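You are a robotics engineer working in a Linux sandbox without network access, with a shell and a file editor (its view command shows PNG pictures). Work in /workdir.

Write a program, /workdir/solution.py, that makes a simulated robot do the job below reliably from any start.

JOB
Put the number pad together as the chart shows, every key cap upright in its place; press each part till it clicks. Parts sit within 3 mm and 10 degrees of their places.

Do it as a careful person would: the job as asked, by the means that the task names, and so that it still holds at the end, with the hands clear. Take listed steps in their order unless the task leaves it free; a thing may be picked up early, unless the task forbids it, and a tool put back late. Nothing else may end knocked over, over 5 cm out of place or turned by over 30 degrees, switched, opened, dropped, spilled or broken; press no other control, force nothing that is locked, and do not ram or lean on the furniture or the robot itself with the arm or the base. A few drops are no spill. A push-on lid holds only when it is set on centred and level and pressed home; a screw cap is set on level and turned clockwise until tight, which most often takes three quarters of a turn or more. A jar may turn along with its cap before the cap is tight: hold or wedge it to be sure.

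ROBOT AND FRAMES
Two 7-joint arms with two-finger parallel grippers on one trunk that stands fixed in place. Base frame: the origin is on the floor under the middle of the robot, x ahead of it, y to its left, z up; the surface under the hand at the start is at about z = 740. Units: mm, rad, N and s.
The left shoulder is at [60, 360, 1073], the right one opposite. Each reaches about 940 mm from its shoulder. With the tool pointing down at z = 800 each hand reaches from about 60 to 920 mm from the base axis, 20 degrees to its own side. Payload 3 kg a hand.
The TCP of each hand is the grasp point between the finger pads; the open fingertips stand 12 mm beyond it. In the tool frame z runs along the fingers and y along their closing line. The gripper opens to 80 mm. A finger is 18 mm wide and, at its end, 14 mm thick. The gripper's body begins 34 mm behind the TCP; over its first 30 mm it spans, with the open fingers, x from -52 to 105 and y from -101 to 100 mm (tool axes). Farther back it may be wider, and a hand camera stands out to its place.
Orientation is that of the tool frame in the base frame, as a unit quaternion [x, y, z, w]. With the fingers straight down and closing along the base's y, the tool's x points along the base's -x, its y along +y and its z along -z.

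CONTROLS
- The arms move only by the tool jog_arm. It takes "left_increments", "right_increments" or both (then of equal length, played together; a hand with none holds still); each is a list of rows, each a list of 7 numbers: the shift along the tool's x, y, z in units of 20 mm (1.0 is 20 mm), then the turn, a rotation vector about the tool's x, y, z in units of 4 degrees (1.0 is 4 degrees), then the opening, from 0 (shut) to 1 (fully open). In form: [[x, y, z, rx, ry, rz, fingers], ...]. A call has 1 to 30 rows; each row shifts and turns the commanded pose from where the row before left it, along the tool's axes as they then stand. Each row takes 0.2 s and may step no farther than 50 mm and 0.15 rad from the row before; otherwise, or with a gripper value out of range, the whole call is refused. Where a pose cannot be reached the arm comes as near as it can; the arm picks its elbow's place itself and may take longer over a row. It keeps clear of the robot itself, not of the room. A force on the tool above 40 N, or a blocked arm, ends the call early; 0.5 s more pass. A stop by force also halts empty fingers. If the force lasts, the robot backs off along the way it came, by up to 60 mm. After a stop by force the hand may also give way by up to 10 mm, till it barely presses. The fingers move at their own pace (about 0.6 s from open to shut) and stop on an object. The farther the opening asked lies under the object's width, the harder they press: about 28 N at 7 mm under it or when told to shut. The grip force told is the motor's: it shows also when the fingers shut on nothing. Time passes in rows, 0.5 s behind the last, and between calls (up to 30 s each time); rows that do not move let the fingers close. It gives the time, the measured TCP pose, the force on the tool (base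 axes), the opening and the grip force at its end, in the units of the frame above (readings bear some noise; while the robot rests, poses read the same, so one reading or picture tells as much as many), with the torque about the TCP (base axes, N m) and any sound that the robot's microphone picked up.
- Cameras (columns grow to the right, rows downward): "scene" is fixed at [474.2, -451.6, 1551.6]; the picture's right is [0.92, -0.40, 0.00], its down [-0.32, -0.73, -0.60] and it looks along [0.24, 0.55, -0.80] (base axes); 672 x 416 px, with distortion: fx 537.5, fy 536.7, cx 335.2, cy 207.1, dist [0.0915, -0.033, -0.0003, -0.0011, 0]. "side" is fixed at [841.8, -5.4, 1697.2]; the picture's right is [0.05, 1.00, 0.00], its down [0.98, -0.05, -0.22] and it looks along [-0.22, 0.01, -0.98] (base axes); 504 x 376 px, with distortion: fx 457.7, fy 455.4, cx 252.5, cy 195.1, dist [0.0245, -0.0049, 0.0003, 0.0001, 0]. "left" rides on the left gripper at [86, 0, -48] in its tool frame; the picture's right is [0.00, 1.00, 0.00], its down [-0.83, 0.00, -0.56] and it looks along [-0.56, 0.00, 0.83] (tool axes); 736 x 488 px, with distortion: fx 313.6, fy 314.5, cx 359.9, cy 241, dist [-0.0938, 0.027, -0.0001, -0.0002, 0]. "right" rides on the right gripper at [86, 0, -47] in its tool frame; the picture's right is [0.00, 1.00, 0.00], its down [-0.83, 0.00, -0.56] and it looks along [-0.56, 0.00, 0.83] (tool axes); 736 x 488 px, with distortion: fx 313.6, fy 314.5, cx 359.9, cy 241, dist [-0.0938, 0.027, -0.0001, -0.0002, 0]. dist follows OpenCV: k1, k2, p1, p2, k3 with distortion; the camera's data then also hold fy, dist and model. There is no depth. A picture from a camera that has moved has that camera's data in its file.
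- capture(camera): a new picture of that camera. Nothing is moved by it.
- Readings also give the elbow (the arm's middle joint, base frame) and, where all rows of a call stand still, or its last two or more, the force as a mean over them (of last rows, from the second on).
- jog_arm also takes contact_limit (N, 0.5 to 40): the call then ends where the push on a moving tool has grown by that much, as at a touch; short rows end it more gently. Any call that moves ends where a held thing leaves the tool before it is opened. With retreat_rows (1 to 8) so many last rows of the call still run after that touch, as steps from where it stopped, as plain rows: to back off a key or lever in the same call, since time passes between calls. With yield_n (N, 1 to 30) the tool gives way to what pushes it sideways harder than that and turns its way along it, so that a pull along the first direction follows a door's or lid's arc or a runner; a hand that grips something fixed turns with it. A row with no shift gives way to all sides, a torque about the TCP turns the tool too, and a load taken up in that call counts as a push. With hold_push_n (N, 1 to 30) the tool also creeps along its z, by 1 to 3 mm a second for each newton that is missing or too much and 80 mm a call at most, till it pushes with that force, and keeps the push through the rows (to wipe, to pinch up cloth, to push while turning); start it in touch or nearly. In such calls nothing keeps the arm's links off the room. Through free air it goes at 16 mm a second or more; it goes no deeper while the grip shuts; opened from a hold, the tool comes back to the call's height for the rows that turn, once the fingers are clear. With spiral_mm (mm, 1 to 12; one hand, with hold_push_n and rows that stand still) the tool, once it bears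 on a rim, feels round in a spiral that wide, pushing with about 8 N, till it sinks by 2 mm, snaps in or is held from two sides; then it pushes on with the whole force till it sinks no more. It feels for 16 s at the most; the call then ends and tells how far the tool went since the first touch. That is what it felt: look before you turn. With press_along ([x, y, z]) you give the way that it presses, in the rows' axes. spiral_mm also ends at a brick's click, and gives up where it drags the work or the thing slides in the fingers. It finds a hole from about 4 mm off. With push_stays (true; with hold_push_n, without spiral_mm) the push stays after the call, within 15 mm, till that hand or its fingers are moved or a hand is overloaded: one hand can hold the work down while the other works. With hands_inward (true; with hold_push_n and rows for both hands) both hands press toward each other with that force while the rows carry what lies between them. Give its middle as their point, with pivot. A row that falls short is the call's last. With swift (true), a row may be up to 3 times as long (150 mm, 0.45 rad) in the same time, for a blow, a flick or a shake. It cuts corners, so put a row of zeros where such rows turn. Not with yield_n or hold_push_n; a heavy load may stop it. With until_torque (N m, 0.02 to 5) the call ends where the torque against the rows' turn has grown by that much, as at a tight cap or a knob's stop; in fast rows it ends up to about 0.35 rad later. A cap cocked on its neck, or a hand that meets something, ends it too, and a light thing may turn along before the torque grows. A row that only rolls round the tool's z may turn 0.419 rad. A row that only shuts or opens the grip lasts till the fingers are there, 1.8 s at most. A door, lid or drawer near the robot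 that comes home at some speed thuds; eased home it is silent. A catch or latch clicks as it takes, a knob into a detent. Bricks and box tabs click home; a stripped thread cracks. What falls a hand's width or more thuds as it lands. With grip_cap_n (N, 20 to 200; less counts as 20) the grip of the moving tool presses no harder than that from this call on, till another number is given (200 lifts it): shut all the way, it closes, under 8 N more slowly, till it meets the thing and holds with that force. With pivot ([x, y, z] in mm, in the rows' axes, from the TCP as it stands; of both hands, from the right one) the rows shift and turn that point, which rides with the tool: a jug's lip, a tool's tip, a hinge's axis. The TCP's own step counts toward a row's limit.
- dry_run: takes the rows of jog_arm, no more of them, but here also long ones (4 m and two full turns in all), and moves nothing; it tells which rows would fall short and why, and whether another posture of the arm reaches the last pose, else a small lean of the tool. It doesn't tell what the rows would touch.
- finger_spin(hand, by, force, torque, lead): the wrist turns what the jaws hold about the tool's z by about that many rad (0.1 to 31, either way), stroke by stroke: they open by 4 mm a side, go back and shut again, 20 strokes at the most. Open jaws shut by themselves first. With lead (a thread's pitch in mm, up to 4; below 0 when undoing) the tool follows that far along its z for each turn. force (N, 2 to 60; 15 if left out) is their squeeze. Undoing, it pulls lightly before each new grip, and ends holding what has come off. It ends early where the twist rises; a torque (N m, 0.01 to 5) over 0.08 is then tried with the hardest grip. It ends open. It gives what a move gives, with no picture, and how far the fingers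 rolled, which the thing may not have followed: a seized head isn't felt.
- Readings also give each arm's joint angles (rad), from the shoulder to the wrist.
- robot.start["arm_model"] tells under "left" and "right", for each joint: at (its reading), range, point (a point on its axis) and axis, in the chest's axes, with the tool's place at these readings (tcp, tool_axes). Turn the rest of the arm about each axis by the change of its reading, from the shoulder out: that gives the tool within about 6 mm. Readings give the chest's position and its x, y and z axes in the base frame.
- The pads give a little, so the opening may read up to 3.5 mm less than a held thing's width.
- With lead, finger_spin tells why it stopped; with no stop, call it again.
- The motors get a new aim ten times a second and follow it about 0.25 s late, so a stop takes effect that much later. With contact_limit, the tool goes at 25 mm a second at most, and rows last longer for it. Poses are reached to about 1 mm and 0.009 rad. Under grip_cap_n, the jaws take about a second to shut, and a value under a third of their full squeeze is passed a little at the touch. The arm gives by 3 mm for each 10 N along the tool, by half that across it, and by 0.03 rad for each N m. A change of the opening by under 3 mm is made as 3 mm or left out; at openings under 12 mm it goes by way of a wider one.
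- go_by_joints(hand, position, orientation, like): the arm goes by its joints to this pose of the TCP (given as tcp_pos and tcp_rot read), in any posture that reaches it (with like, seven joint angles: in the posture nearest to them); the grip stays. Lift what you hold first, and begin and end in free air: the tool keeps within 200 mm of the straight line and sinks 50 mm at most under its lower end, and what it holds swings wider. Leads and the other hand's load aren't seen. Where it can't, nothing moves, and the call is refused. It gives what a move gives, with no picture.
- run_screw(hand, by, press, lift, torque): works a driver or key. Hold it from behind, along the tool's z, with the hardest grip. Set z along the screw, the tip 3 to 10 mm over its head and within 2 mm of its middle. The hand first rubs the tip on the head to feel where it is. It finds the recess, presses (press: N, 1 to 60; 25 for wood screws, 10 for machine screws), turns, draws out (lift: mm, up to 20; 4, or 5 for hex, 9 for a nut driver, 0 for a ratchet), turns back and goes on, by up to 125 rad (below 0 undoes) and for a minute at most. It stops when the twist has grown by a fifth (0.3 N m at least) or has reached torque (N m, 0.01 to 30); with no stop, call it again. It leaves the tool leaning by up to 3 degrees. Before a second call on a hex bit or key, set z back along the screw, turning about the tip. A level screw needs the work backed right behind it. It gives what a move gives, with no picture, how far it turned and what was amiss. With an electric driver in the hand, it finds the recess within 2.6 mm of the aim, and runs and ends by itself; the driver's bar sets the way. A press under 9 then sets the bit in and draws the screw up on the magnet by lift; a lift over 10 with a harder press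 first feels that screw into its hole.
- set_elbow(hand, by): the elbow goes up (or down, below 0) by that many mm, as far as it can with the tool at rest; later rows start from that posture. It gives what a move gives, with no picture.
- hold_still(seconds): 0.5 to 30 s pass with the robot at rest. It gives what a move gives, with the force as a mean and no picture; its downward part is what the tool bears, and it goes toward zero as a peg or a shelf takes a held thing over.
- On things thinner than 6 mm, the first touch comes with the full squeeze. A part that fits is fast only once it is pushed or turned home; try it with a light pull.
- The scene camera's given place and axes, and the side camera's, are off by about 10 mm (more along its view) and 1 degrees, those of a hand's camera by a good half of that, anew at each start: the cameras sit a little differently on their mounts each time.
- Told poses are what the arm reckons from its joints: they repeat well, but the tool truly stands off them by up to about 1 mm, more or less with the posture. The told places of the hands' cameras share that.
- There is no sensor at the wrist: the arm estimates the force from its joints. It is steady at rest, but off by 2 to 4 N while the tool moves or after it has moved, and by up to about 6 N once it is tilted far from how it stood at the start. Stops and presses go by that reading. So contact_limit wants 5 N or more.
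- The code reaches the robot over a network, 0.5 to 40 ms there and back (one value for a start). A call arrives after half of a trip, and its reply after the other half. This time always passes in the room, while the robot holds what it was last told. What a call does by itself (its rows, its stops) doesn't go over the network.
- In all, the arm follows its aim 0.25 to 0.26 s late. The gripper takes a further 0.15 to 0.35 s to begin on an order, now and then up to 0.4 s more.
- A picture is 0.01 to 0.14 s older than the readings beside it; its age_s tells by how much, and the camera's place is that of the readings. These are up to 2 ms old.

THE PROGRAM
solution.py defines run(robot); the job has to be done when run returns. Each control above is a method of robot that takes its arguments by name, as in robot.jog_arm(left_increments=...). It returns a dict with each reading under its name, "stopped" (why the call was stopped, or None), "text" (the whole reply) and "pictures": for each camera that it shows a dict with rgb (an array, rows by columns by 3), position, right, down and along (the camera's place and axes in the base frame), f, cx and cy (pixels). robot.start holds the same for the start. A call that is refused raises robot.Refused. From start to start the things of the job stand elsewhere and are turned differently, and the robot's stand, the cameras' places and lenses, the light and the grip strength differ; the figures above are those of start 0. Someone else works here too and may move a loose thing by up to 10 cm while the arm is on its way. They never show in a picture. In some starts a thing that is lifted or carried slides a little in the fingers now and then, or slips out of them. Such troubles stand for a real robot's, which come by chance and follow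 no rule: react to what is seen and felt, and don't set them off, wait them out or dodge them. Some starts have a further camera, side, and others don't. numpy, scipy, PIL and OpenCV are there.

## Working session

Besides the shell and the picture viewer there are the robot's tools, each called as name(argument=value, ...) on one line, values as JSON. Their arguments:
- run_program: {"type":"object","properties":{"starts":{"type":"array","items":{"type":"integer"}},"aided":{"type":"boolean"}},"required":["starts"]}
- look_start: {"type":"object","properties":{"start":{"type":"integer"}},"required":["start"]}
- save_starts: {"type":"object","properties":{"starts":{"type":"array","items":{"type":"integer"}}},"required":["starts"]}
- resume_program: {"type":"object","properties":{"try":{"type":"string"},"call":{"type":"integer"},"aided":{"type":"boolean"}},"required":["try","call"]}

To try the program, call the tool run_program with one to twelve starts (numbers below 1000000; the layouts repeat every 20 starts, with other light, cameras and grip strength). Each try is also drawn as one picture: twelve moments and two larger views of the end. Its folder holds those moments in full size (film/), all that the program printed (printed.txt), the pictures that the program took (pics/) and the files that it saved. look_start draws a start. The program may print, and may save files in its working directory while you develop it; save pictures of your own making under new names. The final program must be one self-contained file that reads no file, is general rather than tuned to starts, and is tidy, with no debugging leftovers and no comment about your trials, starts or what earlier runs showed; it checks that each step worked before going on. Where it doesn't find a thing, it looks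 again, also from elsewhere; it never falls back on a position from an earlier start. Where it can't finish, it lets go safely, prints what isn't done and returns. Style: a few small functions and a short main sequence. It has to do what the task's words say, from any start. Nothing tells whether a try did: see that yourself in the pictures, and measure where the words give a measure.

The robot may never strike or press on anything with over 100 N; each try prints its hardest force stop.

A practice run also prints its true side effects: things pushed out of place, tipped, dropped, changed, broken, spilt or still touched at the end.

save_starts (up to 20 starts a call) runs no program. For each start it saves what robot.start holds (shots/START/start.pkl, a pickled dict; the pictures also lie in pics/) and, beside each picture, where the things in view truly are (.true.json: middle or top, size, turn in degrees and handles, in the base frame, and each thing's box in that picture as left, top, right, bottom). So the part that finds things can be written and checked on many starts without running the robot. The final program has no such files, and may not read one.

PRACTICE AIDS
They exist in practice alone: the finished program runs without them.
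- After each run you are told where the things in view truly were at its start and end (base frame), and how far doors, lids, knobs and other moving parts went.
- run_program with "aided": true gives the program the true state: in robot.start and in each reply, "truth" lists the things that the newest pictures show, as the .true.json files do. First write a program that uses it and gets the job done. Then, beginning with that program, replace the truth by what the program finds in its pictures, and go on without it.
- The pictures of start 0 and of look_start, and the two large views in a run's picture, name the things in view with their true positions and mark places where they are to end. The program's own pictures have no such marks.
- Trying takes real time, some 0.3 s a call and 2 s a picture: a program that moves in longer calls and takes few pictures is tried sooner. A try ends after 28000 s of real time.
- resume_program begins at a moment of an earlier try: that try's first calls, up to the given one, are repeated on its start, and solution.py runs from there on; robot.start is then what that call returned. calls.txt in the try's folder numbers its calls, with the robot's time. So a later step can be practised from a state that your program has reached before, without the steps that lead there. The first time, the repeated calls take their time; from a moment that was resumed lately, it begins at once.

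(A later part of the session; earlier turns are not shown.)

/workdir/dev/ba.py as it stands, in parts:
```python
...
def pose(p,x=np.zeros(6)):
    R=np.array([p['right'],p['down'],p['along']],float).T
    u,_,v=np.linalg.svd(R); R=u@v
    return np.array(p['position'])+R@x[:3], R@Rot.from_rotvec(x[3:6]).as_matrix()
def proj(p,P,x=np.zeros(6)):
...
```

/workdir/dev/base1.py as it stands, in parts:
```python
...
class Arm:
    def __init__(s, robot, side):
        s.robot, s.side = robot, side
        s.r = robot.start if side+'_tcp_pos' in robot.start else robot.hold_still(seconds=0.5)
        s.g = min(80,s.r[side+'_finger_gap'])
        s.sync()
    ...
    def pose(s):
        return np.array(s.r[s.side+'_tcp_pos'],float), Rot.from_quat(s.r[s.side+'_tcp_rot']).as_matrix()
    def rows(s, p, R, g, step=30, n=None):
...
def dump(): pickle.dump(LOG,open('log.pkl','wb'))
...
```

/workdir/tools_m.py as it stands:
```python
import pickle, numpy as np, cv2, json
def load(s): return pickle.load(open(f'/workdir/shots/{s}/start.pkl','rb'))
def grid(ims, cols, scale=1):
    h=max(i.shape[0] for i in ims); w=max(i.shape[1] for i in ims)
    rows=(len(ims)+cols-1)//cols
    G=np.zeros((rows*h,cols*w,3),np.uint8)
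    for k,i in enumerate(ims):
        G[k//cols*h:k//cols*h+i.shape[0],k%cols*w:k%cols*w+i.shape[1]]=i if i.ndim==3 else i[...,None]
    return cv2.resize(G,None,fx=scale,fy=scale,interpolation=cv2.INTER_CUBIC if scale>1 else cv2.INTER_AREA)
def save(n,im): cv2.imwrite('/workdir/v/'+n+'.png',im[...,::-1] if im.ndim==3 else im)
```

```bash
cd /workdir; grep -v penlight runs/013_start0/printed.txt | head -36 | cut -c1-230; python -c "
from tools_m import *
L=pickle.load(open('runs/013_start0/log.pkl','rb'))
print([(i,e['tag'],e['side'][0]) for i,e in enumerate(L)])
pic=lambda i:L[i]['cap']['pictures'][L[i]['side']]['rgb']
g=lambda im:(255*(im/255.)**0.7).astype(np.uint8)
save('a',grid([g(pic(i)[120:488,170:560]) for i in (0,1,3,4,5,6,7,8,9)],3,1.2))
"
```

```text
l [600. 250. 950.] g 40.0 err [ 1.1 -0.3 -0.4] [-0.2  0.  -0.1] F [1.0, 0.4, -0.8] gap 40.0 0.1 t 57.3  
r [ 780. -150.  850.] g 37 err [ 0.7 -0.6  0.4] [-0.   0.2  0. ] F [0.2, -2.0, -0.3] gap 39.6 0.1 t 58.8  
r [ 844.2 -159.   805.9] g 37 err [-0.7 -0.1 -0.4] [-0.3 -0.3  0.2] F [1.6, 0.2, -0.2] gap 36.6 0.0 t 60.0  
   TRUTH {'name': 'cell cover', 'centre': [849.0, -135.0, 755.0], 'size': [88.0, 27.0, 11.0], 'yaw': -86.0, 'tilt': 0, 'foot_top_z': [750.0, 761.0]}
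r [ 847.  -154.7  781.4] g 37 err [-0.  -0.1 -0. ] [-0.1  0.1 -0.3] F [0.8, 0.8, 0.8] gap 36.6 0.1 t 61.0  
r [ 848.7 -152.   766.7] g 37 err [ 0.8 -0.5  0.2] [0.  0.1 0.2] F [2.1, -1.2, -0.5] gap 36.6 0.1 t 62.7  
r [ 848.7 -152.   766.7] g 0 err [ 0.7 -0.4  0.2] [0.  0.1 0.2] F [2.0, -0.9, -0.9] gap 26.7 16.2 t 65.0  
   TRUTH {'name': 'cell cover', 'centre': [850.0, -135.0, 756.0], 'size': [88.0, 27.0, 11.0], 'yaw': -85.0, 'tilt': 0, 'foot_top_z': [750.0, 761.0]}
r [ 843.1 -160.7  815.7] g 0 err [-0.2 -0.2 -0.7] [-0.   0.2  0. ] F [0.3, -1.5, -0.9] gap 26.7 16.7 t 66.4  
   TRUTH {'name': 'cell cover', 'centre': [843.0, -143.0, 804.0], 'size': [88.0, 27.0, 11.0], 'yaw': -85.0, 'tilt': 0, 'foot_top_z': [798.0, 809.0]}
r [795.8 -12.6 820.8] g 0 err [-0.2 -0.3  1.6] [ 0.2 -0.4  0.1] F [0.2, -1.2, -0.8] gap 26.7 16.1 t 68.1  
   TRUTH {'name': 'cell cover', 'centre': [796.0, 5.0, 811.0], 'size': [88.0, 27.0, 11.0], 'yaw': -89.0, 'tilt': 4, 'foot_top_z': [804.0, 818.0]}
l [700. 170. 830.] g 40.0 err [ 0.3 -0.1  0.1] [ 0.2 -0.1 -0.2] F [-1.6, -0.5, -0.1] gap 40.0 0.1 t 71.5  
l [780. 150. 815.] g 40.0 err [ 0.4 -0.6 -0.9] [ 0.   0.5 -0.1] F [-1.6, -0.1, 0.0] gap 40.0 0.1 t 72.6  
r [795.8 -12.6 800.8] g 0 err [ 0.7 -0.  -0.7] [0.1 0.2 0. ] F [-0.4, -0.1, -0.7] gap 26.7 16.5 t 73.5  
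r [795.8 -12.6 793.8] g 0 err [-0.1  0.3 -0. ] [0.1 0.2 0. ] F [2.4, -1.8, 0.4] gap 26.7 16.5 t 74.2  
r [795.8 -12.6 790.8] g 0 err [-0.2 -0.   0.1] [0.1 0.2 0. ] F [-0.1, -3.1, 0.4] gap 26.7 16.3 t 75.3  
r [795.8 -12.6 788.8] g 0 err [-0.2  0.2 -0. ] [0.1 0.2 0. ] F [0.1, -1.6, 1.6] gap 26.7 16.7 t 76.4  
r [795.8 -12.6 786.8] g 0 err [-0.1 -0.  -0. ] [0.1 0.2 0. ] F [1.2, -1.4, 1.5] gap 26.7 16.0 t 77.5  
r [795.8 -12.6 784.8] g 0 err [ 0.  -0.2  0.6] [0.1 0.3 0.1] F [1.9, -1.3, 2.1] gap 26.6 16.4 t 78.7  
r [795.8 -12.6 782.8] g 0 err [ 0.2 -0.2  2.3] [0.1 0.3 0.1] F [1.6, -1.5, 4.4] gap 26.6 16.4 t 79.8  
   TRUTH {'name': 'cell cover', 'centre': [796.0, 5.0, 774.0], 'size': [88.0, 27.0, 11.0], 'yaw': -89.0, 'tilt': 5, 'foot_top_z': [767.0, 781.0]}
r [795.8 -12.6 785.8] g 0 err [ 0.2 -0.2 -0.5] [0.1 0.2 0. ] F [2.7, -1.1, 1.7] gap 26.6 16.1 t 80.6  
r [795.8 -12.6 785.8] g 32 err [-0.2 -0.3  0.1] [-0.2 -0.2  0.2] F [0.1, 0.6, 2.5] gap 31.7 0.1 t 82.3  
   TRUTH {'name': 'cell cover', 'centre': [796.0, 5.0, 766.0], 'size': [88.0, 27.0, 11.0], 'yaw': -90.0, 'tilt': 0, 'foot_top_z': [760.0, 771.0]}
r [795.8 -12.6 820.8] g 32 err [-0.1  0.2  0.1] [-0.2 -0.2  0.2] F [-0.2, -0.7, -1.7] gap 31.6 0.1 t 83.2  
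   TRUTH {'name': 'cell cover', 'centre': [796.0, 5.0, 766.0], 'size': [88.0, 27.0, 11.0], 'yaw': -90.0, 'tilt': 0, 'foot_top_z': [760.0, 771.0]}
l [700. 250. 900.] g 40.0 err [ 0.5  0.1 -0.2] [ 0.  -0.  -0.1] F [-0.4, -0.9, 0.2] gap 40.0 0.1 t 85.0  
r [795.   4. 815.] g 0 err [ 0.1 -0.5  0.3] [ 0.   0.5 -0.4] F [0.9, 0.6, -0.5] gap 0.0 20.0 t 88.3  
r [795.   16.1 795.1] g 0 err [-0.1  0.2 -0.2] [-0.  -0.4  0.3] F [-0.1, 0.2, 1.5] gap 0.0 20.4 t 89.7  
r [795.   16.1 793.1] g 0 err [-0.   0.2 -0.6] [-0.  -0.4  0.3] F [0.6, 0.0, 1.1] gap 0.0 20.0 t 90.8  
r [795.   16.1 791.6] g 0 err [-0.1  0.2  0.3] [-0.  -0.4  0.3] F [-2.0, -1.4, 1.6] gap 0.0 20.7 t 91.9  
r [795.   16.1 790.1] g 0 err [-0.   0.1  0.2] [-0.  -0.4  0.3] F [-0.5, -1.0, -0.1] gap 0.0 20.6 t 93.0  
r [795.   16.1 788.6] g 0 err [0.1 0.1 0.5] [-0.  -0.4  0.3] F [0.1, -0.4, -0.3] gap 0.0 20.7 t 94.2  
r [795.   16.1 787.1] g 0 err [-0.1  0.1 -0.3] [-0.  -0.4  0.3] F [1.0, -1.5, -1.5] gap 0.0 20.0 t 95.3  
r [795.   16.1 785.6] g 0 err [0.3 0.2 0.4] [-0.  -0.4  0.3] F [2.3, -1.0, -0.1] gap 0.0 20.4 t 96.4  
[(0, 'hover', 'r'), (1, 'grip', 'r'), (2, 'up', 'r'), (3, 'over', 'r'), (4, 'low', 'r'), (5, 'side', 'l'), (6, 'open', 'r'), (7, 'up', 'r'), (8, 'side', 'l'), (9, 'up', 'r')]
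```

View /workdir/v/a.png

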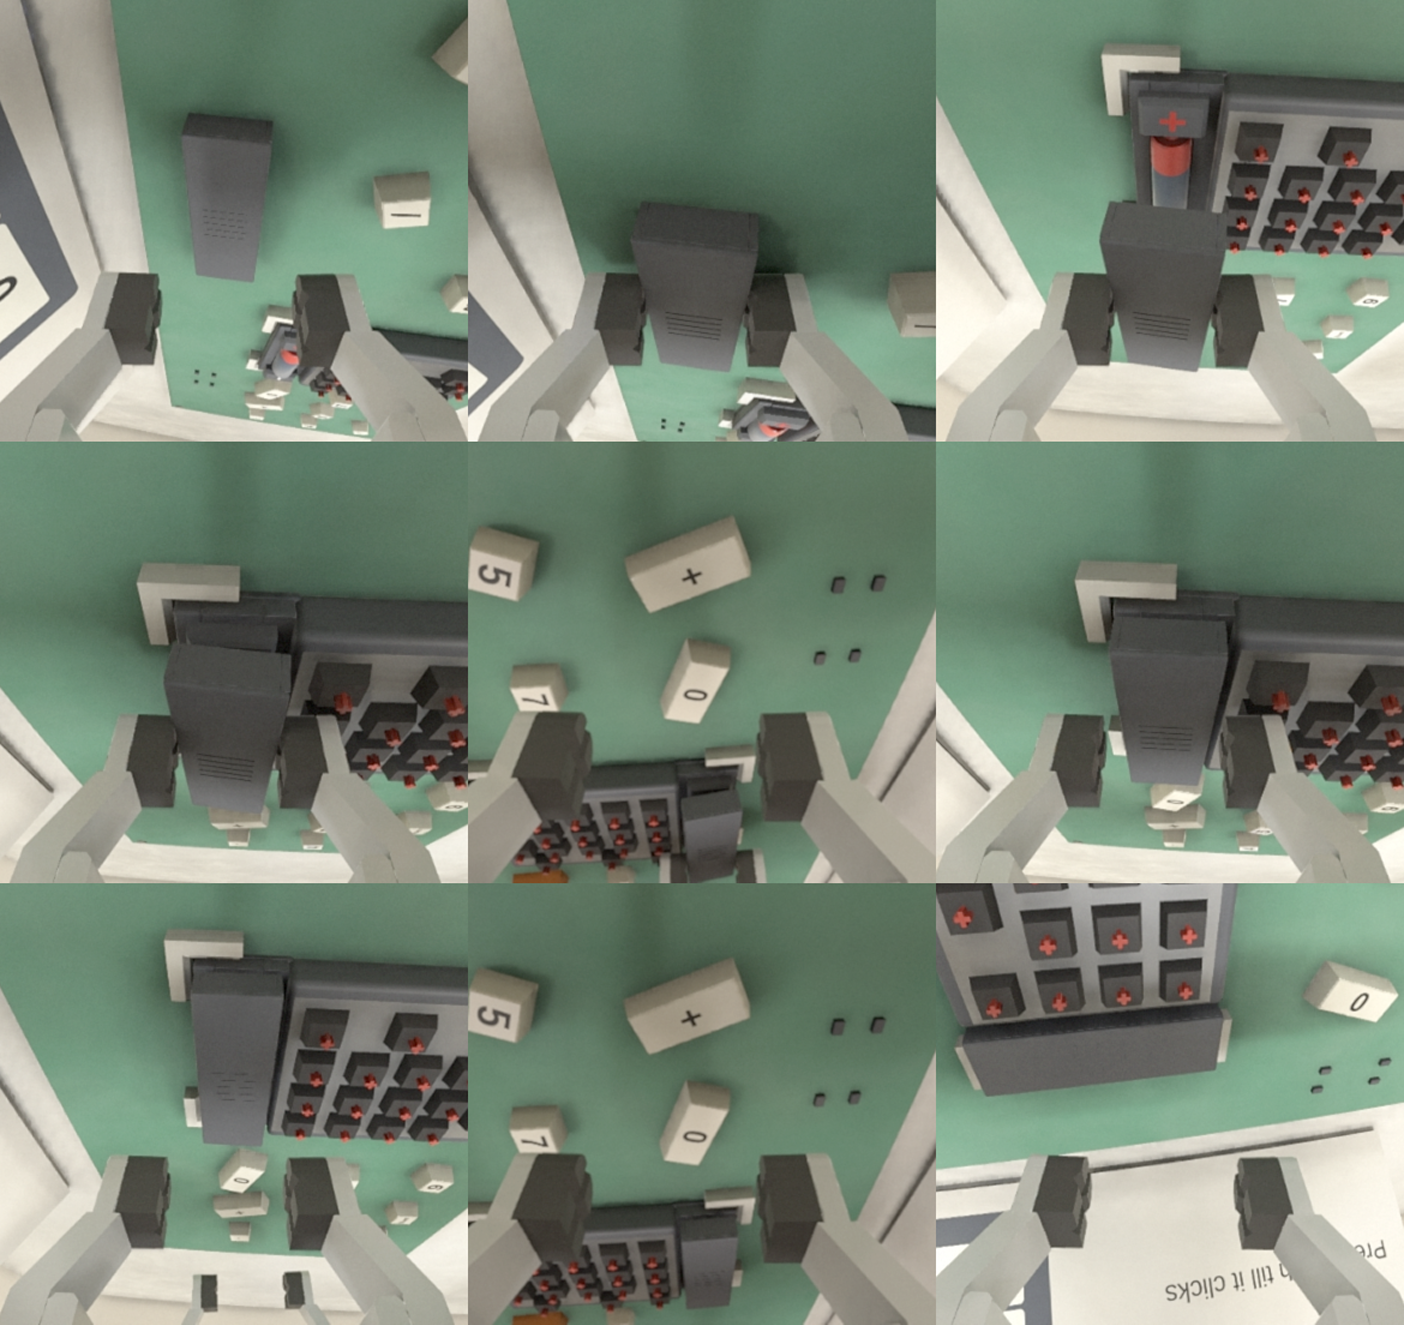

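```bash
cd /workdir; python -c "
from tools_m import *
L=pickle.load(open('runs/003_start0/log.pkl','rb'))
p=L[13]
print(type(p), p.keys() if hasattr(p,'keys') else len(p))
p=p['cap'] if 'cap' in p else p
im=p['pictures']['left']['rgb'] if 'pictures' in p else p['rgb']
s=load(0)
save('a',grid([im[::-1,::-1],s['pictures']['scene']['rgb'],s['pictures']['left']['rgb'],s['pictures']['right']['rgb']],2))
"
```

```text
<class 'dict'> dict_keys(['tag', 'side', 'cap', 'arm'])
```

View /workdir/v/a.png

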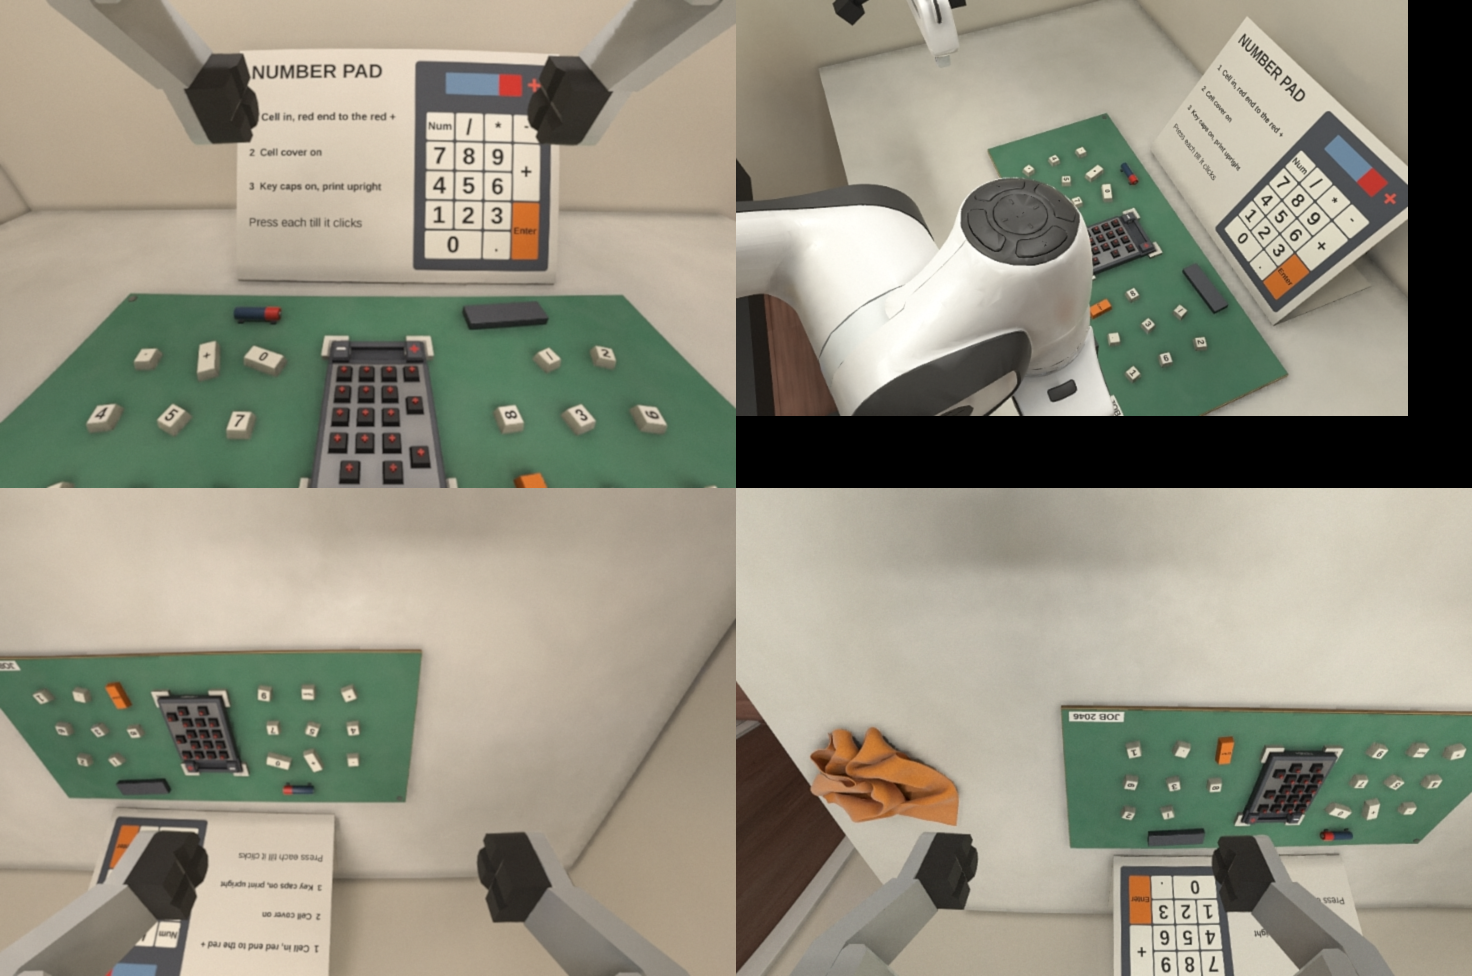

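```bash
mkdir -p /workdir/src; cd /workdir/src; cat > a_geometry.py <<'E'
"""Puts a number pad together: cell, cell cover, then the key caps as the chart shows them."""
from dataclasses import dataclass
from itertools import product

import cv2
import numpy as np
from scipy import ndimage
from scipy.optimize import least_squares, linear_sum_assignment
from scipy.spatial.transform import Rotation

# Sizes of the pad and its parts in mm. Heights count from the mat. The pad's frame lies under the
# middle of the key field, with x toward the cell bay and y to the left.
PITCH = 19.05
STEM_Z = 23.1                       # where the red of a stem appears to be
STEM_TOP = 24.2
CAP_SEAT_Z = 22.0                   # underside of a cap that is home
CAP_HEIGHT = 10.2
BAY_X = 66.6
PAD_OUTLINE = (-66.0, 88.0, 54.0)   # near end, far end and half width, with the corner brackets

# The key places as (row, column) of their stems, with the rows and columns that the cap spans.
SEATS = {(r, c): (1, 1) for r in range(4) for c in range(3)}
SEATS.update({(0, 3): (1, 1), (1.5, 3): (2, 1), (3.5, 3): (2, 1), (4, 0.5): (1, 2), (4, 2): (1, 1)})

# The hand, in the tool's frame.
TIP = 12.1
FINGER_WIDTH = 18.0
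FINGER_THICK = 14.0
CAMERA_AT = np.array([86.0, 0.0, -48.0])
DOWN = np.diag([-1.0, 1.0, -1.0])
UP = np.array([0.0, 0.0, 1.0])


# ---------------------------------------------------------------- geometry

def turn(axis, degrees):
    return Rotation.from_euler(axis, degrees, degrees=True).as_matrix()


def frame(position=(0, 0, 0), rotation=np.eye(3)):
    pose = np.eye(4)
    pose[:3, :3], pose[:3, 3] = rotation, position
    return pose


def level(position, yaw=0.0):
    return frame(position, turn("z", yaw))


def shifted(pose, shift):
    return frame(pose[:3, 3] + shift, pose[:3, :3])


def nudged(pose, step):
    """The pose moved by a shift and a rotation vector, both in its own axes."""
    return pose @ frame(step[:3], Rotation.from_rotvec(step[3:]).as_matrix())


def carry(pose, points):
    return np.asarray(points, float) @ pose[:3, :3].T + pose[:3, 3]


def yaw_of(pose):
    return np.degrees(np.arctan2(pose[1, 0], pose[0, 0]))


def apart(a, b):
    """Level distance between two poses."""
    return float(np.linalg.norm(a[:2, 3] - b[:2, 3]))


def stem_point(seat, z=STEM_Z):
    return np.array([(2 - seat[0]) * PITCH, (1.5 - seat[1]) * PITCH, z])


def rectangle(length, width, z):
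    return np.array([[1, 1, 0], [-1, 1, 0], [-1, -1, 0], [1, -1, 0]]) * [length / 2, width / 2, 0] + [0, 0, z]


class Solid:
    """A convex part, spanned by two rings of corners; its frame lies under its middle."""

    def __init__(self, first, second):
        n = len(first)
        self.corners = np.vstack([first, second])
        self.size = np.ptp(self.corners, axis=0)
        self.middle = self.corners.mean(axis=0)
        self.round = n > 4
        faces = [[i, (i + 1) % n, n + i] for i in range(n)] + [[0, 1, 2], [n, n + 1, n + 2]]
        a, b, c = (self.corners[k] for k in np.transpose(faces))
        normals = np.cross(b - a, c - a)
        normals *= np.sign(np.sum(normals * (a - self.middle), axis=1))[:, None]
        self.normals = normals / np.linalg.norm(normals, axis=1)[:, None]
        self.offsets = np.sum(self.normals * a, axis=1)
        self.edges = [edge for i in range(n) for edge in (
            (i, (i + 1) % n, i, n), (n + i, n + (i + 1) % n, i, n + 1), (i, n + i, i, (i - 1) % n))]

    def edge_points(self, eye, creases):
        """Points along the edges that show from the eye, and the edges' directions there."""
        facing = self.normals @ eye > self.offsets
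        points, directions = [], []
        for i, j, one, other in self.edges:
            if facing[one] != facing[other] or (creases and facing[one] and not self.round):
                run = self.corners[j] - self.corners[i]
                length = np.linalg.norm(run)
                count = max(1, min(24, int(length / 1.2)))
                shares = np.linspace(0.1, 0.9, count) if count > 1 else [0.5]
                points += [self.corners[i] + share * run for share in shares]
                directions += [run / length] * count
        return np.array(points), np.array(directions)


def cap_solid(span):
    length, width = (18.0 + PITCH * (n - 1) for n in span)
    return Solid(rectangle(length, width, 0), rectangle(length - 3, width - 3, CAP_HEIGHT))


def cell_solid():
    angles = np.linspace(0, 2 * np.pi, 20, endpoint=False)
    ring = np.c_[7 * np.sin(angles), np.zeros(20), 7 + 7 * np.cos(angles)]
    return Solid(ring - [0, 25, 0], ring + [0, 25, 0])


CAPS = {span: cap_solid(span) for span in set(SEATS.values())}
CELL = cell_solid()                 # its red end lies toward -y
COVER = Solid(rectangle(27, 88, 0), rectangle(27, 88, 11))


# ---------------------------------------------------------------- pictures

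class View:
    """A picture with its camera. The mount corrects the camera's told pose."""

    def __init__(self, picture, mount=np.zeros(6), tool=None, gap=None):
        self.rgb = np.asarray(picture["rgb"], np.float32)[..., :3]
        self.focal = np.array([picture["f"], picture.get("fy", picture["f"])])
        self.centre = np.array([picture["cx"], picture["cy"]])
        self.dist = np.array(picture.get("dist", [0.0] * 5), float)
        u, _, v = np.linalg.svd(np.transpose([picture["right"], picture["down"], picture["along"]]))
        self.told = frame(picture["position"], u @ v)
        self.pose = nudged(self.told, mount)
        self.tool = tool
        self.clear = np.ones(self.rgb.shape[:2], np.uint8)
        if tool is not None:
            self.hide_fingers(gap)

    def hide_fingers(self, gap):
        for side in (-1, 1):
            pad = [(x, side * (gap / 2 + y), z) for x in (-10, 10) for y in (0.5, 15.5) for z in (-9, 13)]
            stalk = [(x, side * (gap / 2 + y), z) for x in (-11, 11)
                     for y, z in ((6, -5), (17, -5), (6, -40), (32, -40))]
            for corners in (pad, stalk):
                self.clear[self.mask(carry(self.tool, corners))] = 0

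    def project(self, points, pose=None):
        pose = self.pose if pose is None else pose
        local = (np.asarray(points, float) - pose[:3, 3]) @ pose[:3, :3]
        xy = local[..., :2] / np.maximum(local[..., 2:], 1.0)
        k1, k2, p1, p2, _ = self.dist
        r2 = np.minimum(np.sum(xy ** 2, axis=-1, keepdims=True), 4.0)
        skew = 2 * xy[..., :1] * xy[..., 1:] * [p1, p2] + (r2 + 2 * xy ** 2) * [p2, p1]
        return (xy * (1 + k1 * r2 + k2 * r2 ** 2) + skew) * self.focal + self.centre

    def straighten(self, pixels):
        """Pixels as directions (x, y, 1) in the camera's frame."""
        matrix = np.array([[self.focal[0], 0, self.centre[0]], [0, self.focal[1], self.centre[1]], [0, 0, 1]])
        xy = cv2.undistortPointsIter(np.asarray(pixels, float).reshape(-1, 1, 2), matrix, self.dist,
                                     None, None, (cv2.TERM_CRITERIA_COUNT, 20, 0)).reshape(-1, 2)
        return np.c_[xy, np.ones(len(xy))]

    def on_plane(self, pixels, z):
        rays = self.straighten(pixels) @ self.pose[:3, :3].T
        eye = self.pose[:3, 3]
        return eye + rays * ((z - eye[2]) / np.minimum(rays[:, 2], -1e-3))[:, None]

    def mask(self, points):
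        """The part of the picture that a convex body with these corners covers."""
        canvas = np.zeros(self.rgb.shape[:2], np.uint8)
        hull = cv2.convexHull(np.clip(self.project(points) * 16, -1e5, 1e5).astype(np.int32))
        return cv2.fillConvexPoly(canvas, hull, 1, shift=4).astype(bool)

    def shows(self, points):
        return sample(self.clear, self.project(points), cv2.INTER_NEAREST, cv2.BORDER_CONSTANT) > 0


def sample(image, pixels, method=cv2.INTER_LINEAR, border=cv2.BORDER_REPLICATE):
    pixels = np.asarray(pixels, np.float32)
    grid = pixels if pixels.ndim == 3 else pixels[None]
    values = cv2.remap(image, grid[..., 0], grid[..., 1], method, borderMode=border)
    return values if pixels.ndim == 3 else values[0]


def blobs(mask, least):
    """The connected patches of a mask that have at least so many pixels, largest first."""
    _, labels, stats, _ = cv2.connectedComponentsWithStats(mask.astype(np.uint8), connectivity=4)
    areas = stats[1:, cv2.CC_STAT_AREA]
    return [labels == i + 1 for i in np.argsort(-areas) if areas[i] >= least]


def pixels_of(mask):
    return np.argwhere(mask)[:, ::-1].astype(float)


def edge_offsets(view, image, points, directions, span):
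    """For each edge point: its pixel, the edge's normal, and how far along it the picture's edge lies."""
    pixels = view.project(points)
    along = view.project(points + 0.5 * directions) - pixels
    normals = along[:, ::-1] * [1, -1] / (np.linalg.norm(along, axis=1)[:, None] + 1e-9)
    steps = np.arange(-span - 1.75, span + 2, 0.5)
    profile = np.atleast_3d(sample(image, pixels[:, None] + steps[None, :, None] * normals[:, None]))
    slope = np.linalg.norm(profile[:, 3:] - profile[:, :-3], axis=2)
    steps = steps[3:] - 0.75
    peak = 2 + np.argmax((slope * np.exp(-0.5 * (steps / span) ** 2))[:, 2:-2], axis=1)
    rows = np.arange(len(points))
    before, top, after = (slope[rows, peak + k] for k in (-2, 0, 2))
    between = np.clip(0.5 * (after - before) / np.maximum(2 * top - before - after, 1e-3), -1, 1)
    return pixels, normals, steps[peak] + between, top


def fit_edges(view, image, solid, pose, free, spans=(5, 3, 2, 2), creases=False):
    """Moves a solid along its free axes (indices into a nudge) till its edges lie on the picture's.

    Returns the pose and the share of the visible edge points that the picture confirms."""
    units = np.eye(6)[list(free)] * [1, 1, 1, 0.1, 0.1, 0.1]
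    share = 0.0
    for span in spans:
        local, directions = solid.edge_points(carry(np.linalg.inv(pose), view.pose[:3, 3]), creases)
        seen = view.shows(carry(pose, local))
        if seen.sum() < 12:
            return pose, 0.0
        local, directions = local[seen], directions[seen] @ pose[:3, :3].T
        pixels, normals, offsets, strength = edge_offsets(view, image, carry(pose, local), directions, span)
        slopes = np.transpose([np.sum((view.project(carry(nudged(pose, 0.1 * unit), local)) - pixels)
                                      * normals, axis=1) * 10 for unit in units])
        trust = np.clip(strength / 10 - 0.3, 0, 1)
        misfit = offsets
        for scale in (span, span / 2, max(span / 4, 0.4), max(span / 6, 0.4)):
            weighted = slopes * (trust / (1 + (misfit / scale) ** 2))[:, None]
            step = np.linalg.solve(weighted.T @ slopes + 0.5 * np.eye(len(units)), weighted.T @ offsets)
            misfit = offsets - slopes @ step
        pose = nudged(pose, step @ units)
        share = float(np.mean((np.abs(misfit) < 0.8) & (trust > 0.2)))
    return pose, share
E
cat > b_vision.py <<'E'


# ---------------------------------------------------------------- finding the mat and the pad

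def green_mask(view):
    smooth = cv2.GaussianBlur(view.rgb, (0, 0), 1.0)
    green = (smooth[..., 1] - np.maximum(smooth[..., 0], smooth[..., 2])) / (smooth[..., 1] + 10)
    sure = green > 0.1
    return green > 0.5 * np.median(green[sure]) if sure.sum() > 500 else np.zeros_like(sure)


def off_mat(view, green):
    """How far each pixel's colour is from the mat's, whatever the shade."""
    colour = np.median(view.rgb[green], axis=0) if green.any() else np.ones(3, np.float32)
    colour /= np.linalg.norm(colour)
    return np.linalg.norm(view.rgb - (view.rgb @ colour)[..., None] * colour, axis=2)


def islands(green, least):
    """The patches that the mat surrounds."""
    patches = blobs(green, 2000)
    return blobs(ndimage.binary_fill_holes(patches[0]) & ~patches[0], least) if patches else []


def pad_guesses(views, z):
    """Where the pad may be: the largest thing on the mat in each view, then the mat's middle."""
    things, middles = [], []
    for view in views:
        green = green_mask(view)
        for island in islands(green, 300)[:1]:
            things.append(view.on_plane(pixels_of(island)[::7], z).mean(axis=0))
        if green.any():
            middles.append(np.median(view.on_plane(pixels_of(green)[::50], z), axis=0))
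    return things + middles


def red_spots(view):
    """The middles of the small red patches in a picture."""
    red, green, blue = np.moveaxis(view.rgb, 2, 0)
    redness = red - np.maximum(green, blue)
    found = (redness > 16) & (green < 0.66 * red) & (green - blue < 0.22 * red) & (view.clear > 0)
    labels, _ = ndimage.label(found)
    spots = []
    for number, box in enumerate(ndimage.find_objects(labels), 1):
        box = tuple(slice(max(0, side.start - 2), side.stop + 2) for side in box)
        patch = labels[box] == number
        if 6 <= patch.sum() <= 700:
            weight = redness[box] * ndimage.binary_dilation(patch)
            row, column = ndimage.center_of_mass(np.maximum(weight - 0.55 * weight.max(), 0))
            spots.append((column + box[1].start, row + box[0].start))
    return np.reshape(spots, (-1, 2))


def match_stems(view, z):
    """Finds the bare pad's pattern of stems anywhere in a picture: (points on the pad, pixels) or None."""
    spots = red_spots(view)
    if len(spots) < 12:
        return None
    stems = np.array([stem_point(seat) for seat in SEATS])
    pattern = stems[:, :2] @ [1, 1j]
    seen = view.on_plane(spots, z)[:, :2] @ [1, 1j]
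    anchor = stem_point((1, 1))[:2] @ [1, 1j]
    best = np.zeros(len(stems), bool), None
    for a, b in product(seen, seen):
        if 0.8 < abs(a - b) / (2 * PITCH) < 1.25:
            placed = a + (pattern - anchor) * (a - b) / (2 * PITCH)
            misses = np.abs(placed[:, None] - seen)
            if (misses.min(axis=1) < 3.5).sum() > best[0].sum():
                best = misses.min(axis=1) < 3.5, misses.argmin(axis=1)
    hit, nearest = best
    return (stems[hit], spots[nearest[hit]]) if hit.sum() >= 15 else None


def fit_mount(sightings, pad, mat_z=None):
    """The camera's mount and the pad's pose that best explain views of the stems."""
    def unpack(values):
        return values[:6], level([*values[6:8], values[8] if mat_z is None else mat_z], values[9])

    def misfit(values):
        mount, pose = unpack(values)
        errors = [view.project(carry(pose, points), nudged(view.told, mount)) - pixels
                  for view, points, pixels in sightings]
        return np.concatenate([np.ravel(np.vstack(errors)), mount / [10, 10, 10, 0.02, 0.02, 0.02]])

    result = least_squares(misfit, [*np.zeros(6), *pad[:3, 3], yaw_of(pad)], loss="soft_l1",
                           x_scale=[1, 1, 1, 0.01, 0.01, 0.01, 1, 1, 1, 1])
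    return (*unpack(result.x), float(np.sqrt(np.mean(result.fun ** 2))))


def rough_pad(view, points, pixels, z):
    seen = view.on_plane(pixels, z)[:, :2] @ [1, 1j]
    rotation, origin = np.polyfit(points[:, :2] @ [1, 1j], seen, 1)
    return level([origin.real, origin.imag, z - STEM_Z], np.degrees(np.angle(rotation)))


# ---------------------------------------------------------------- reading the chart and the caps

INK_SCALE = 4.0         # pixels per mm of a cap's print
CHART_CELL = 60         # pixels per key of the straightened chart


def key_field_corners(view):
    """The corners of the chart's key field as camera directions, from its top left, clockwise."""
    red, green, blue = np.moveaxis(cv2.GaussianBlur(view.rgb, (0, 0), 0.7), 2, 0)
    for orange in blobs((red > 90) & (blue < 0.5 * red) & (green > 0.4 * red) & (green < 0.8 * red), 300)[:4]:
        light = (red > 0.72 * np.median(red[orange])).astype(np.uint8)
        light = cv2.morphologyEx(light, cv2.MORPH_CLOSE, np.ones((5, 5), np.uint8))
        for field in blobs(light, 5 * orange.sum()):
            field = ndimage.binary_fill_holes(field)
            if field[orange].mean() < 0.9 or not 7 < field.sum() / orange.sum() < 17:
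                continue
            outline = view.straighten(pixels_of(field & ~ndimage.binary_erosion(field)))
            corners = quadrilateral(outline[:, :2])
            if corners is not None and view.clear[field].all():
                rays = np.c_[corners, np.ones(4)]
                rays = rays if np.linalg.det(rays[:3]) > 0 else rays[::-1]
                heights = rays @ view.pose[2, :3] / np.linalg.norm(rays, axis=1)
                return np.roll(rays, -np.argmax(heights + np.roll(heights, -1)), axis=0)
    return None


def quadrilateral(outline):
    """The four corners of an outline with four straight sides, or None."""
    hull = cv2.convexHull(outline.astype(np.float32))
    rough = cv2.approxPolyDP(hull, 0.03 * cv2.arcLength(hull, True), True)[:, 0]
    if len(rough) != 4:
        return None
    lines = []
    for a, b in zip(rough, np.roll(rough, -1, axis=0)):
        local = (outline - a) @ [1, 1j] / ((b - a) @ [1, 1j])
        side = outline[(np.abs(local.real - 0.5) < 0.42) & (np.abs(local.imag) < 0.04)]
        if len(side) < 20:
            return None
        dx, dy, x, y = cv2.fitLine(side.astype(np.float32), cv2.DIST_L1, 0, 1e-4, 1e-4).ravel()
        lines.append(np.cross([x, y, 1], [x + dx, y + dy, 1]))
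    crossings = np.cross(lines, np.roll(lines, 1, axis=0))
    return crossings[:, :2] / crossings[:, 2:]


def ink_of(red):
    """The darkness of the print on a key's face, from 0 to 1."""
    paper = cv2.GaussianBlur(cv2.morphologyEx(red, cv2.MORPH_CLOSE, np.ones((19, 19), np.uint8)), (0, 0), 3)
    return np.clip((1 - red / np.maximum(paper, 1) - 0.1) / 0.7, 0, 1)


def read_chart(view):
    """The print that the chart shows for each seat, upright, or None if the chart is not in view."""
    corners = key_field_corners(view)
    if corners is None:
        return None
    square = np.float32([[0, 0], [4, 0], [4, 5], [0, 5]])
    mapping = cv2.getPerspectiveTransform(square, corners[:, :2].astype(np.float32))
    prints = {}
    for (row, column), (rows, columns) in SEATS.items():
        u, v = np.meshgrid(*(middle + 0.5 + np.arange(-half, half + 1) / CHART_CELL for middle, half in (
            (column, int((columns / 2 - 0.09) * CHART_CELL)), (row, int((rows / 2 - 0.09) * CHART_CELL)))))
        rays = np.dstack([u, v, np.ones_like(u)]) @ mapping.T
        pixels = view.project(carry(view.pose, 100 * rays / rays[..., 2:]))
        prints[row, column] = ink_of(sample(view.rgb[..., 0], pixels, cv2.INTER_CUBIC))
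    return prints if all(ink.max() > 0.3 for ink in prints.values()) else None


def cap_print(view, solid, pose):
    """The print on a cap's top, with the cap's +x upward."""
    half = ((solid.size[:2] / 2 - 2.3) * INK_SCALE).astype(int)
    x, y = np.meshgrid(*(np.arange(h, -h - 1, -1) / INK_SCALE for h in half), indexing="ij")
    pixels = view.project(carry(pose, np.dstack([x, y, np.full_like(x, CAP_HEIGHT)])))
    return ink_of(sample(view.rgb[..., 0], pixels, cv2.INTER_CUBIC))


# ---------------------------------------------------------------- finding loose parts

@dataclass
class Sighting:
    solid: Solid
    pose: np.ndarray
    share: float
    sharpness: float
    ink: np.ndarray = None


def outline_of(view, solid, pose):
    return cv2.convexHull(view.project(carry(pose, solid.corners)).astype(np.float32))


def lay_over(view, solid, patch, poses):
    """Shifts each pose level so that its outline is centred on the patch; the best and its overlap."""
    hull = cv2.convexHull(pixels_of(patch).astype(np.float32))
    middle = pixels_of(patch).mean(axis=0)
    best = None, 0.0
    for pose in poses:
        z = carry(pose, solid.middle)[2]
        aim = view.on_plane([middle], z)[0]
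        pose = shifted(pose, aim - carry(pose, solid.middle))
        moments = cv2.moments(outline_of(view, solid, pose))
        if moments["m00"] < 1:
            continue
        pose = shifted(pose, aim - view.on_plane([[moments["m10"] / moments["m00"],
                                                   moments["m01"] / moments["m00"]]], z)[0])
        outline = outline_of(view, solid, pose)
        both = cv2.intersectConvexConvex(hull, outline)[0]
        overlap = both / (cv2.contourArea(hull) + cv2.contourArea(outline) - both)
        if overlap > best[1]:
            best = pose, overlap
    return best


def likely_solids(view, patch):
    colours = view.rgb[patch]
    red, green, blue = np.median(colours, axis=0)
    if red > 1.08 * blue and red > 70:
        return [CAPS[1, 1], CAPS[2, 1]]
    return [CELL] if np.mean(colours[:, 0] > 1.6 * colours[:, 1]) > 0.08 else [COVER]


def point_red_end(view, pose):
    """The cell's pose, turned round if its red end lies toward +y."""
    ends = sample(view.rgb, view.project(carry(pose, [[0, -19, 9], [0, 19, 9]])))
    redness = ends[:, 0] - ends[:, 2]
    return pose if redness[0] > redness[1] else pose @ level((0, 0, 0), 180)


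def pad_corners(pad, height):
    near, far, half = PAD_OUTLINE
    return carry(pad, list(product((near, far), (-half, half), (0, height))))


def find_parts(view, pad):
    """The parts that stand upright and in full view on the mat."""
    green = green_mask(view)
    contrast = off_mat(view, green)
    found = []
    for patch in islands(green, 150):
        if patch.sum() > 40000 or not view.clear[ndimage.binary_dilation(patch)].all():
            continue
        fits = [(*lay_over(view, solid, patch, [level(pad[:3, 3], yaw) for yaw in range(0, 180, 10)]), solid)
                for solid in likely_solids(view, patch)]
        pose, overlap, solid = max(fits, key=lambda fit: fit[1])
        if overlap < 0.7:
            continue
        pose, share = fit_edges(view, contrast, solid, pose, (0, 1, 5))
        if share > 0.6:
            ray = view.pose[:3, 3] - pose[:3, 3]
            sighting = Sighting(solid, pose, share, view.focal[0] * ray[2] / (ray @ ray))
            if solid is CELL:
                sighting.pose = point_red_end(view, pose)
            elif solid is not COVER:
                sighting.ink = cap_print(view, solid, pose)
            found.append(sighting)
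    return found
E
cat > /workdir/dev/lib.py <<'E'
import sys, glob, pickle, time
sys.path.insert(0,'/workdir')
from tools_m import load, grid, save
for _f in sorted(glob.glob('/workdir/src/[a-x]_*.py')): exec(compile(open(_f).read(),_f,'exec'))
np.set_printoptions(suppress=True,precision=2,linewidth=200)
def tool_of(r,side): return frame(r[side+'_tcp_pos'],Rotation.from_quat(r[side+'_tcp_rot']).as_matrix())
def old_view(e,mount=np.zeros(6)):
    s=e['side']; return View(e['cap']['pictures'][s],mount,tool_of(e['arm'],s),e['arm'][s+'_finger_gap'])
def show(view,items=(),k=1,gamma=0.8):
    im=(255*(view.rgb/255)**gamma).astype(np.uint8); im[view.clear==0]=im[view.clear==0]//2+np.uint8([0,0,100])
    im=cv2.resize(im,None,fx=k,fy=k,interpolation=cv2.INTER_CUBIC)
    for solid,pose in items:
        pts,_=solid.edge_points(carry(np.linalg.inv(pose),view.pose[:3,3]),True)
        for u in view.project(carry(pose,pts)):
            x,y=np.round((u+.5)*k-.5).astype(int)
            if 0<=x<im.shape[1] and 0<=y<im.shape[0]: cv2.circle(im,(int(x),int(y)),k//3,(255,0,255),-1)
    return im
E
cd /workdir/dev; cat > t2.py <<'E'
from lib import *
for s in range(20):
    st=load(s); print(s,[np.round(g[:2]).tolist() for g in pad_guesses([View(p) for p in st['pictures'].values()],760)][:5])
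L=pickle.load(open('/workdir/runs/004_start0/log.pkl','rb'))
ims=[]
for side in ('left','right'):
    S=[]
    t=time.time()
    for e in L:
        if e['side']==side and e['tag']=='pad':
            v=old_view(e); m=match_stems(v,773)
            S.append((v,*m))
    pad=rough_pad(*S[0],773)
    mount,pad,rms=fit_mount(S,pad,750); print(side,mount[:3],np.degrees(mount[3:]),pad[:3,3],yaw_of(pad),rms,time.time()-t)
    pickle.dump((mount,pad),open(f'm0_{side}.pkl','wb'))
    for e in L:
        if e['side']==side and e['tag']!='pad':
            t=time.time(); v=old_view(e,mount); F=find_parts(v,pad); print(time.time()-t)
            for f in F: print('  ',f.solid.size,f.pose[:2,3],round(yaw_of(f.pose),1),round(f.share,2),round(f.sharpness,1))
            ims.append(show(v,[(f.solid,f.pose) for f in F]))
save('a',grid([ims[i] for i in (0,1,3,4,5,7)],2))
E
python t2.py
```

```text
0 [[846.0, -148.0], [729.0, -5.0], [726.0, -1.0], [748.0, 9.0], [768.0, -142.0]]
1 [[760.0, 1.0], [742.0, 12.0], [735.0, 6.0], [742.0, -2.0], [770.0, 101.0]]
2 [[740.0, 11.0], [726.0, 5.0], [836.0, -131.0], [750.0, -3.0], [747.0, 133.0]]
3 [[751.0, 16.0], [733.0, 3.0], [735.0, 13.0], [847.0, -131.0], [762.0, 126.0]]
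4 [[744.0, -14.0], [734.0, 1.0], [735.0, 9.0], [745.0, 11.0], [756.0, -153.0]]
5 [[746.0, -9.0], [734.0, 7.0], [726.0, 6.0], [739.0, 13.0], [763.0, 97.0]]
6 [[732.0, 4.0], [729.0, 4.0], [721.0, 11.0], [742.0, 2.0], [739.0, -98.0]]
7 [[741.0, -3.0], [836.0, -128.0], [741.0, 5.0], [753.0, 1.0], [749.0, -123.0]]
8 [[733.0, 16.0], [736.0, 8.0], [731.0, 10.0], [732.0, -4.0], [727.0, 151.0]]
9 [[735.0, -12.0], [735.0, 0.0], [730.0, -1.0], [743.0, -1.0], [746.0, 105.0]]
10 [[739.0, 24.0], [737.0, 2.0], [732.0, 12.0], [737.0, 11.0], [759.0, 159.0]]
11 [[725.0, 27.0], [725.0, -0.0], [729.0, 15.0], [733.0, 4.0], [725.0, 159.0]]
12 [[730.0, 3.0], [730.0, 3.0], [738.0, 7.0], [730.0, 13.0], [734.0, -113.0]]
13 [[754.0, 15.0], [733.0, 14.0], [723.0, 10.0], [743.0, 18.0], [769.0, -134.0]]
14 [[729.0, 6.0], [730.0, -6.0], [738.0, 4.0], [744.0, 6.0], [742.0, -137.0]]
15 [[729.0, 2.0], [721.0, -2.0], [731.0, 2.0], [751.0, -10.0], [740.0, -114.0]]
16 [[745.0, -1.0], [729.0, -0.0], [739.0, 10.0], [731.0, 6.0], [763.0, 119.0]]
17 [[751.0, 3.0], [737.0, -4.0], [737.0, 18.0], [726.0, 10.0], [769.0, -107.0]]
18 [[736.0, -5.0], [730.0, 1.0], [730.0, 9.0], [751.0, 4.0], [749.0, -116.0]]
19 [[731.0, 8.0], [730.0, 7.0], [732.0, 13.0], [751.0, -2.0], [739.0, -98.0]]
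left [5.77 3.72 9.91] [-0.27 -0.24  0.15] [729.32   3.6  750.  ] -0.2064221656702815 0.2904901371794845 0.2508823871612549
0.20056724548339844
   [18.  18.  10.2] [671.98 108.51] 79.0 1.0 1.7
   [18.  18.  10.2] [673.19 220.42] 21.1 1.0 1.8
   [18.  18.  10.2] [670.77 166.63] -2.1 1.0 2.1
   [37.05 18.   10.2 ] [788.72 108.71] 69.8 1.0 0.8
   [37.05 18.   10.2 ] [787.68 162.98] 21.0 1.0 0.8
   [18.  18.  10.2] [727.08 110.99] -0.0 0.99 1.2
   [18.  18.  10.2] [729.39 166.88] 67.4 1.0 1.3
   [18.  18.  10.2] [728.69 225.  ] 7.9 0.97 1.2
   [18.  18.  10.2] [786.84 223.68] 4.6 1.0 0.8
0.13954424858093262
   [37.05 18.   10.2 ] [788.1  109.47] 70.3 0.98 1.2
   [37.05 18.   10.2 ] [787.03 163.41] 20.9 1.0 1.4
   [18.  18.  10.2] [728.41 225.09] 8.0 1.0 1.9
   [18.  18.  10.2] [727.02 111.74] 0.4 1.0 1.9
   [18.  18.  10.2] [729.23 167.29] 67.7 1.0 2.2
   [18.  18.  10.2] [786.06 223.78] 4.6 1.0 1.2
0.11041021347045898
   [37.05 18.   10.2 ] [788.46 109.26] 70.4 0.99 1.8
   [37.05 18.   10.2 ] [787.35 163.23] 20.9 1.0 2.3
   [18.  18.  10.2] [786.23 223.65] 4.7 1.0 1.9
0.05973386764526367
right [-1.46 -2.05 -4.15] [-0.69  0.55 -0.83] [729.5    3.02 750.  ] 0.34101045131256125 0.37640637373778485 0.1526801586151123
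0.16777658462524414
   [37.05 18.   10.2 ] [ 672.08 -102.68] 6.5 0.99 1.5
   [18.  18.  10.2] [ 671.89 -217.98] 15.4 1.0 1.6
   [18.  18.  10.2] [ 670.55 -158.35] 74.9 1.0 1.8
   [18.  18.  10.2] [ 727.57 -217.48] 80.5 1.0 1.1
   [18.  18.  10.2] [ 732.01 -101.45] 5.9 0.94 1.0
   [18.  18.  10.2] [ 729.54 -158.96] 16.3 1.0 1.2
   [18.  18.  10.2] [ 788.02 -158.36] 21.9 0.99 0.8
   [18.  18.  10.2] [ 789.28 -215.87] 73.0 0.95 0.7
0.16517424583435059
   [37.05 18.   10.2 ] [ 672.71 -103.19] 6.3 1.0 2.0
   [18.  18.  10.2] [ 672.8  -218.15] 15.6 1.0 2.2
   [18.  18.  10.2] [ 671.35 -158.74] 75.0 1.0 2.6
   [18.  18.  10.2] [ 728.23 -217.63] 80.0 1.0 1.7
   [18.  18.  10.2] [ 732.36 -102.01] 6.0 0.99 1.6
   [18.  18.  10.2] [ 730.11 -159.31] 16.6 1.0 1.9
   [18.  18.  10.2] [ 788.27 -158.73] 22.4 1.0 1.2
   [18.  18.  10.2] [ 789.52 -216.31] 72.6 1.0 1.1
0.11228108406066895
   [18.  18.  10.2] [ 728.6  -217.96] 80.1 1.0 2.2
   [18.  18.  10.2] [ 732.4  -102.44] 6.3 0.96 2.0
   [18.  18.  10.2] [ 730.31 -159.7 ] 16.7 1.0 2.6
   [18.  18.  10.2] [ 789.71 -216.57] 72.6 1.0 1.7
   [18.  18.  10.2] [ 788.31 -159.07] 22.4 1.0 2.0
0.07055401802062988
   [18.  18.  10.2] [ 789.9  -216.39] 72.4 0.96 1.8
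   [18.  18.  10.2] [ 788.4  -159.29] 22.2 1.0 2.8
```

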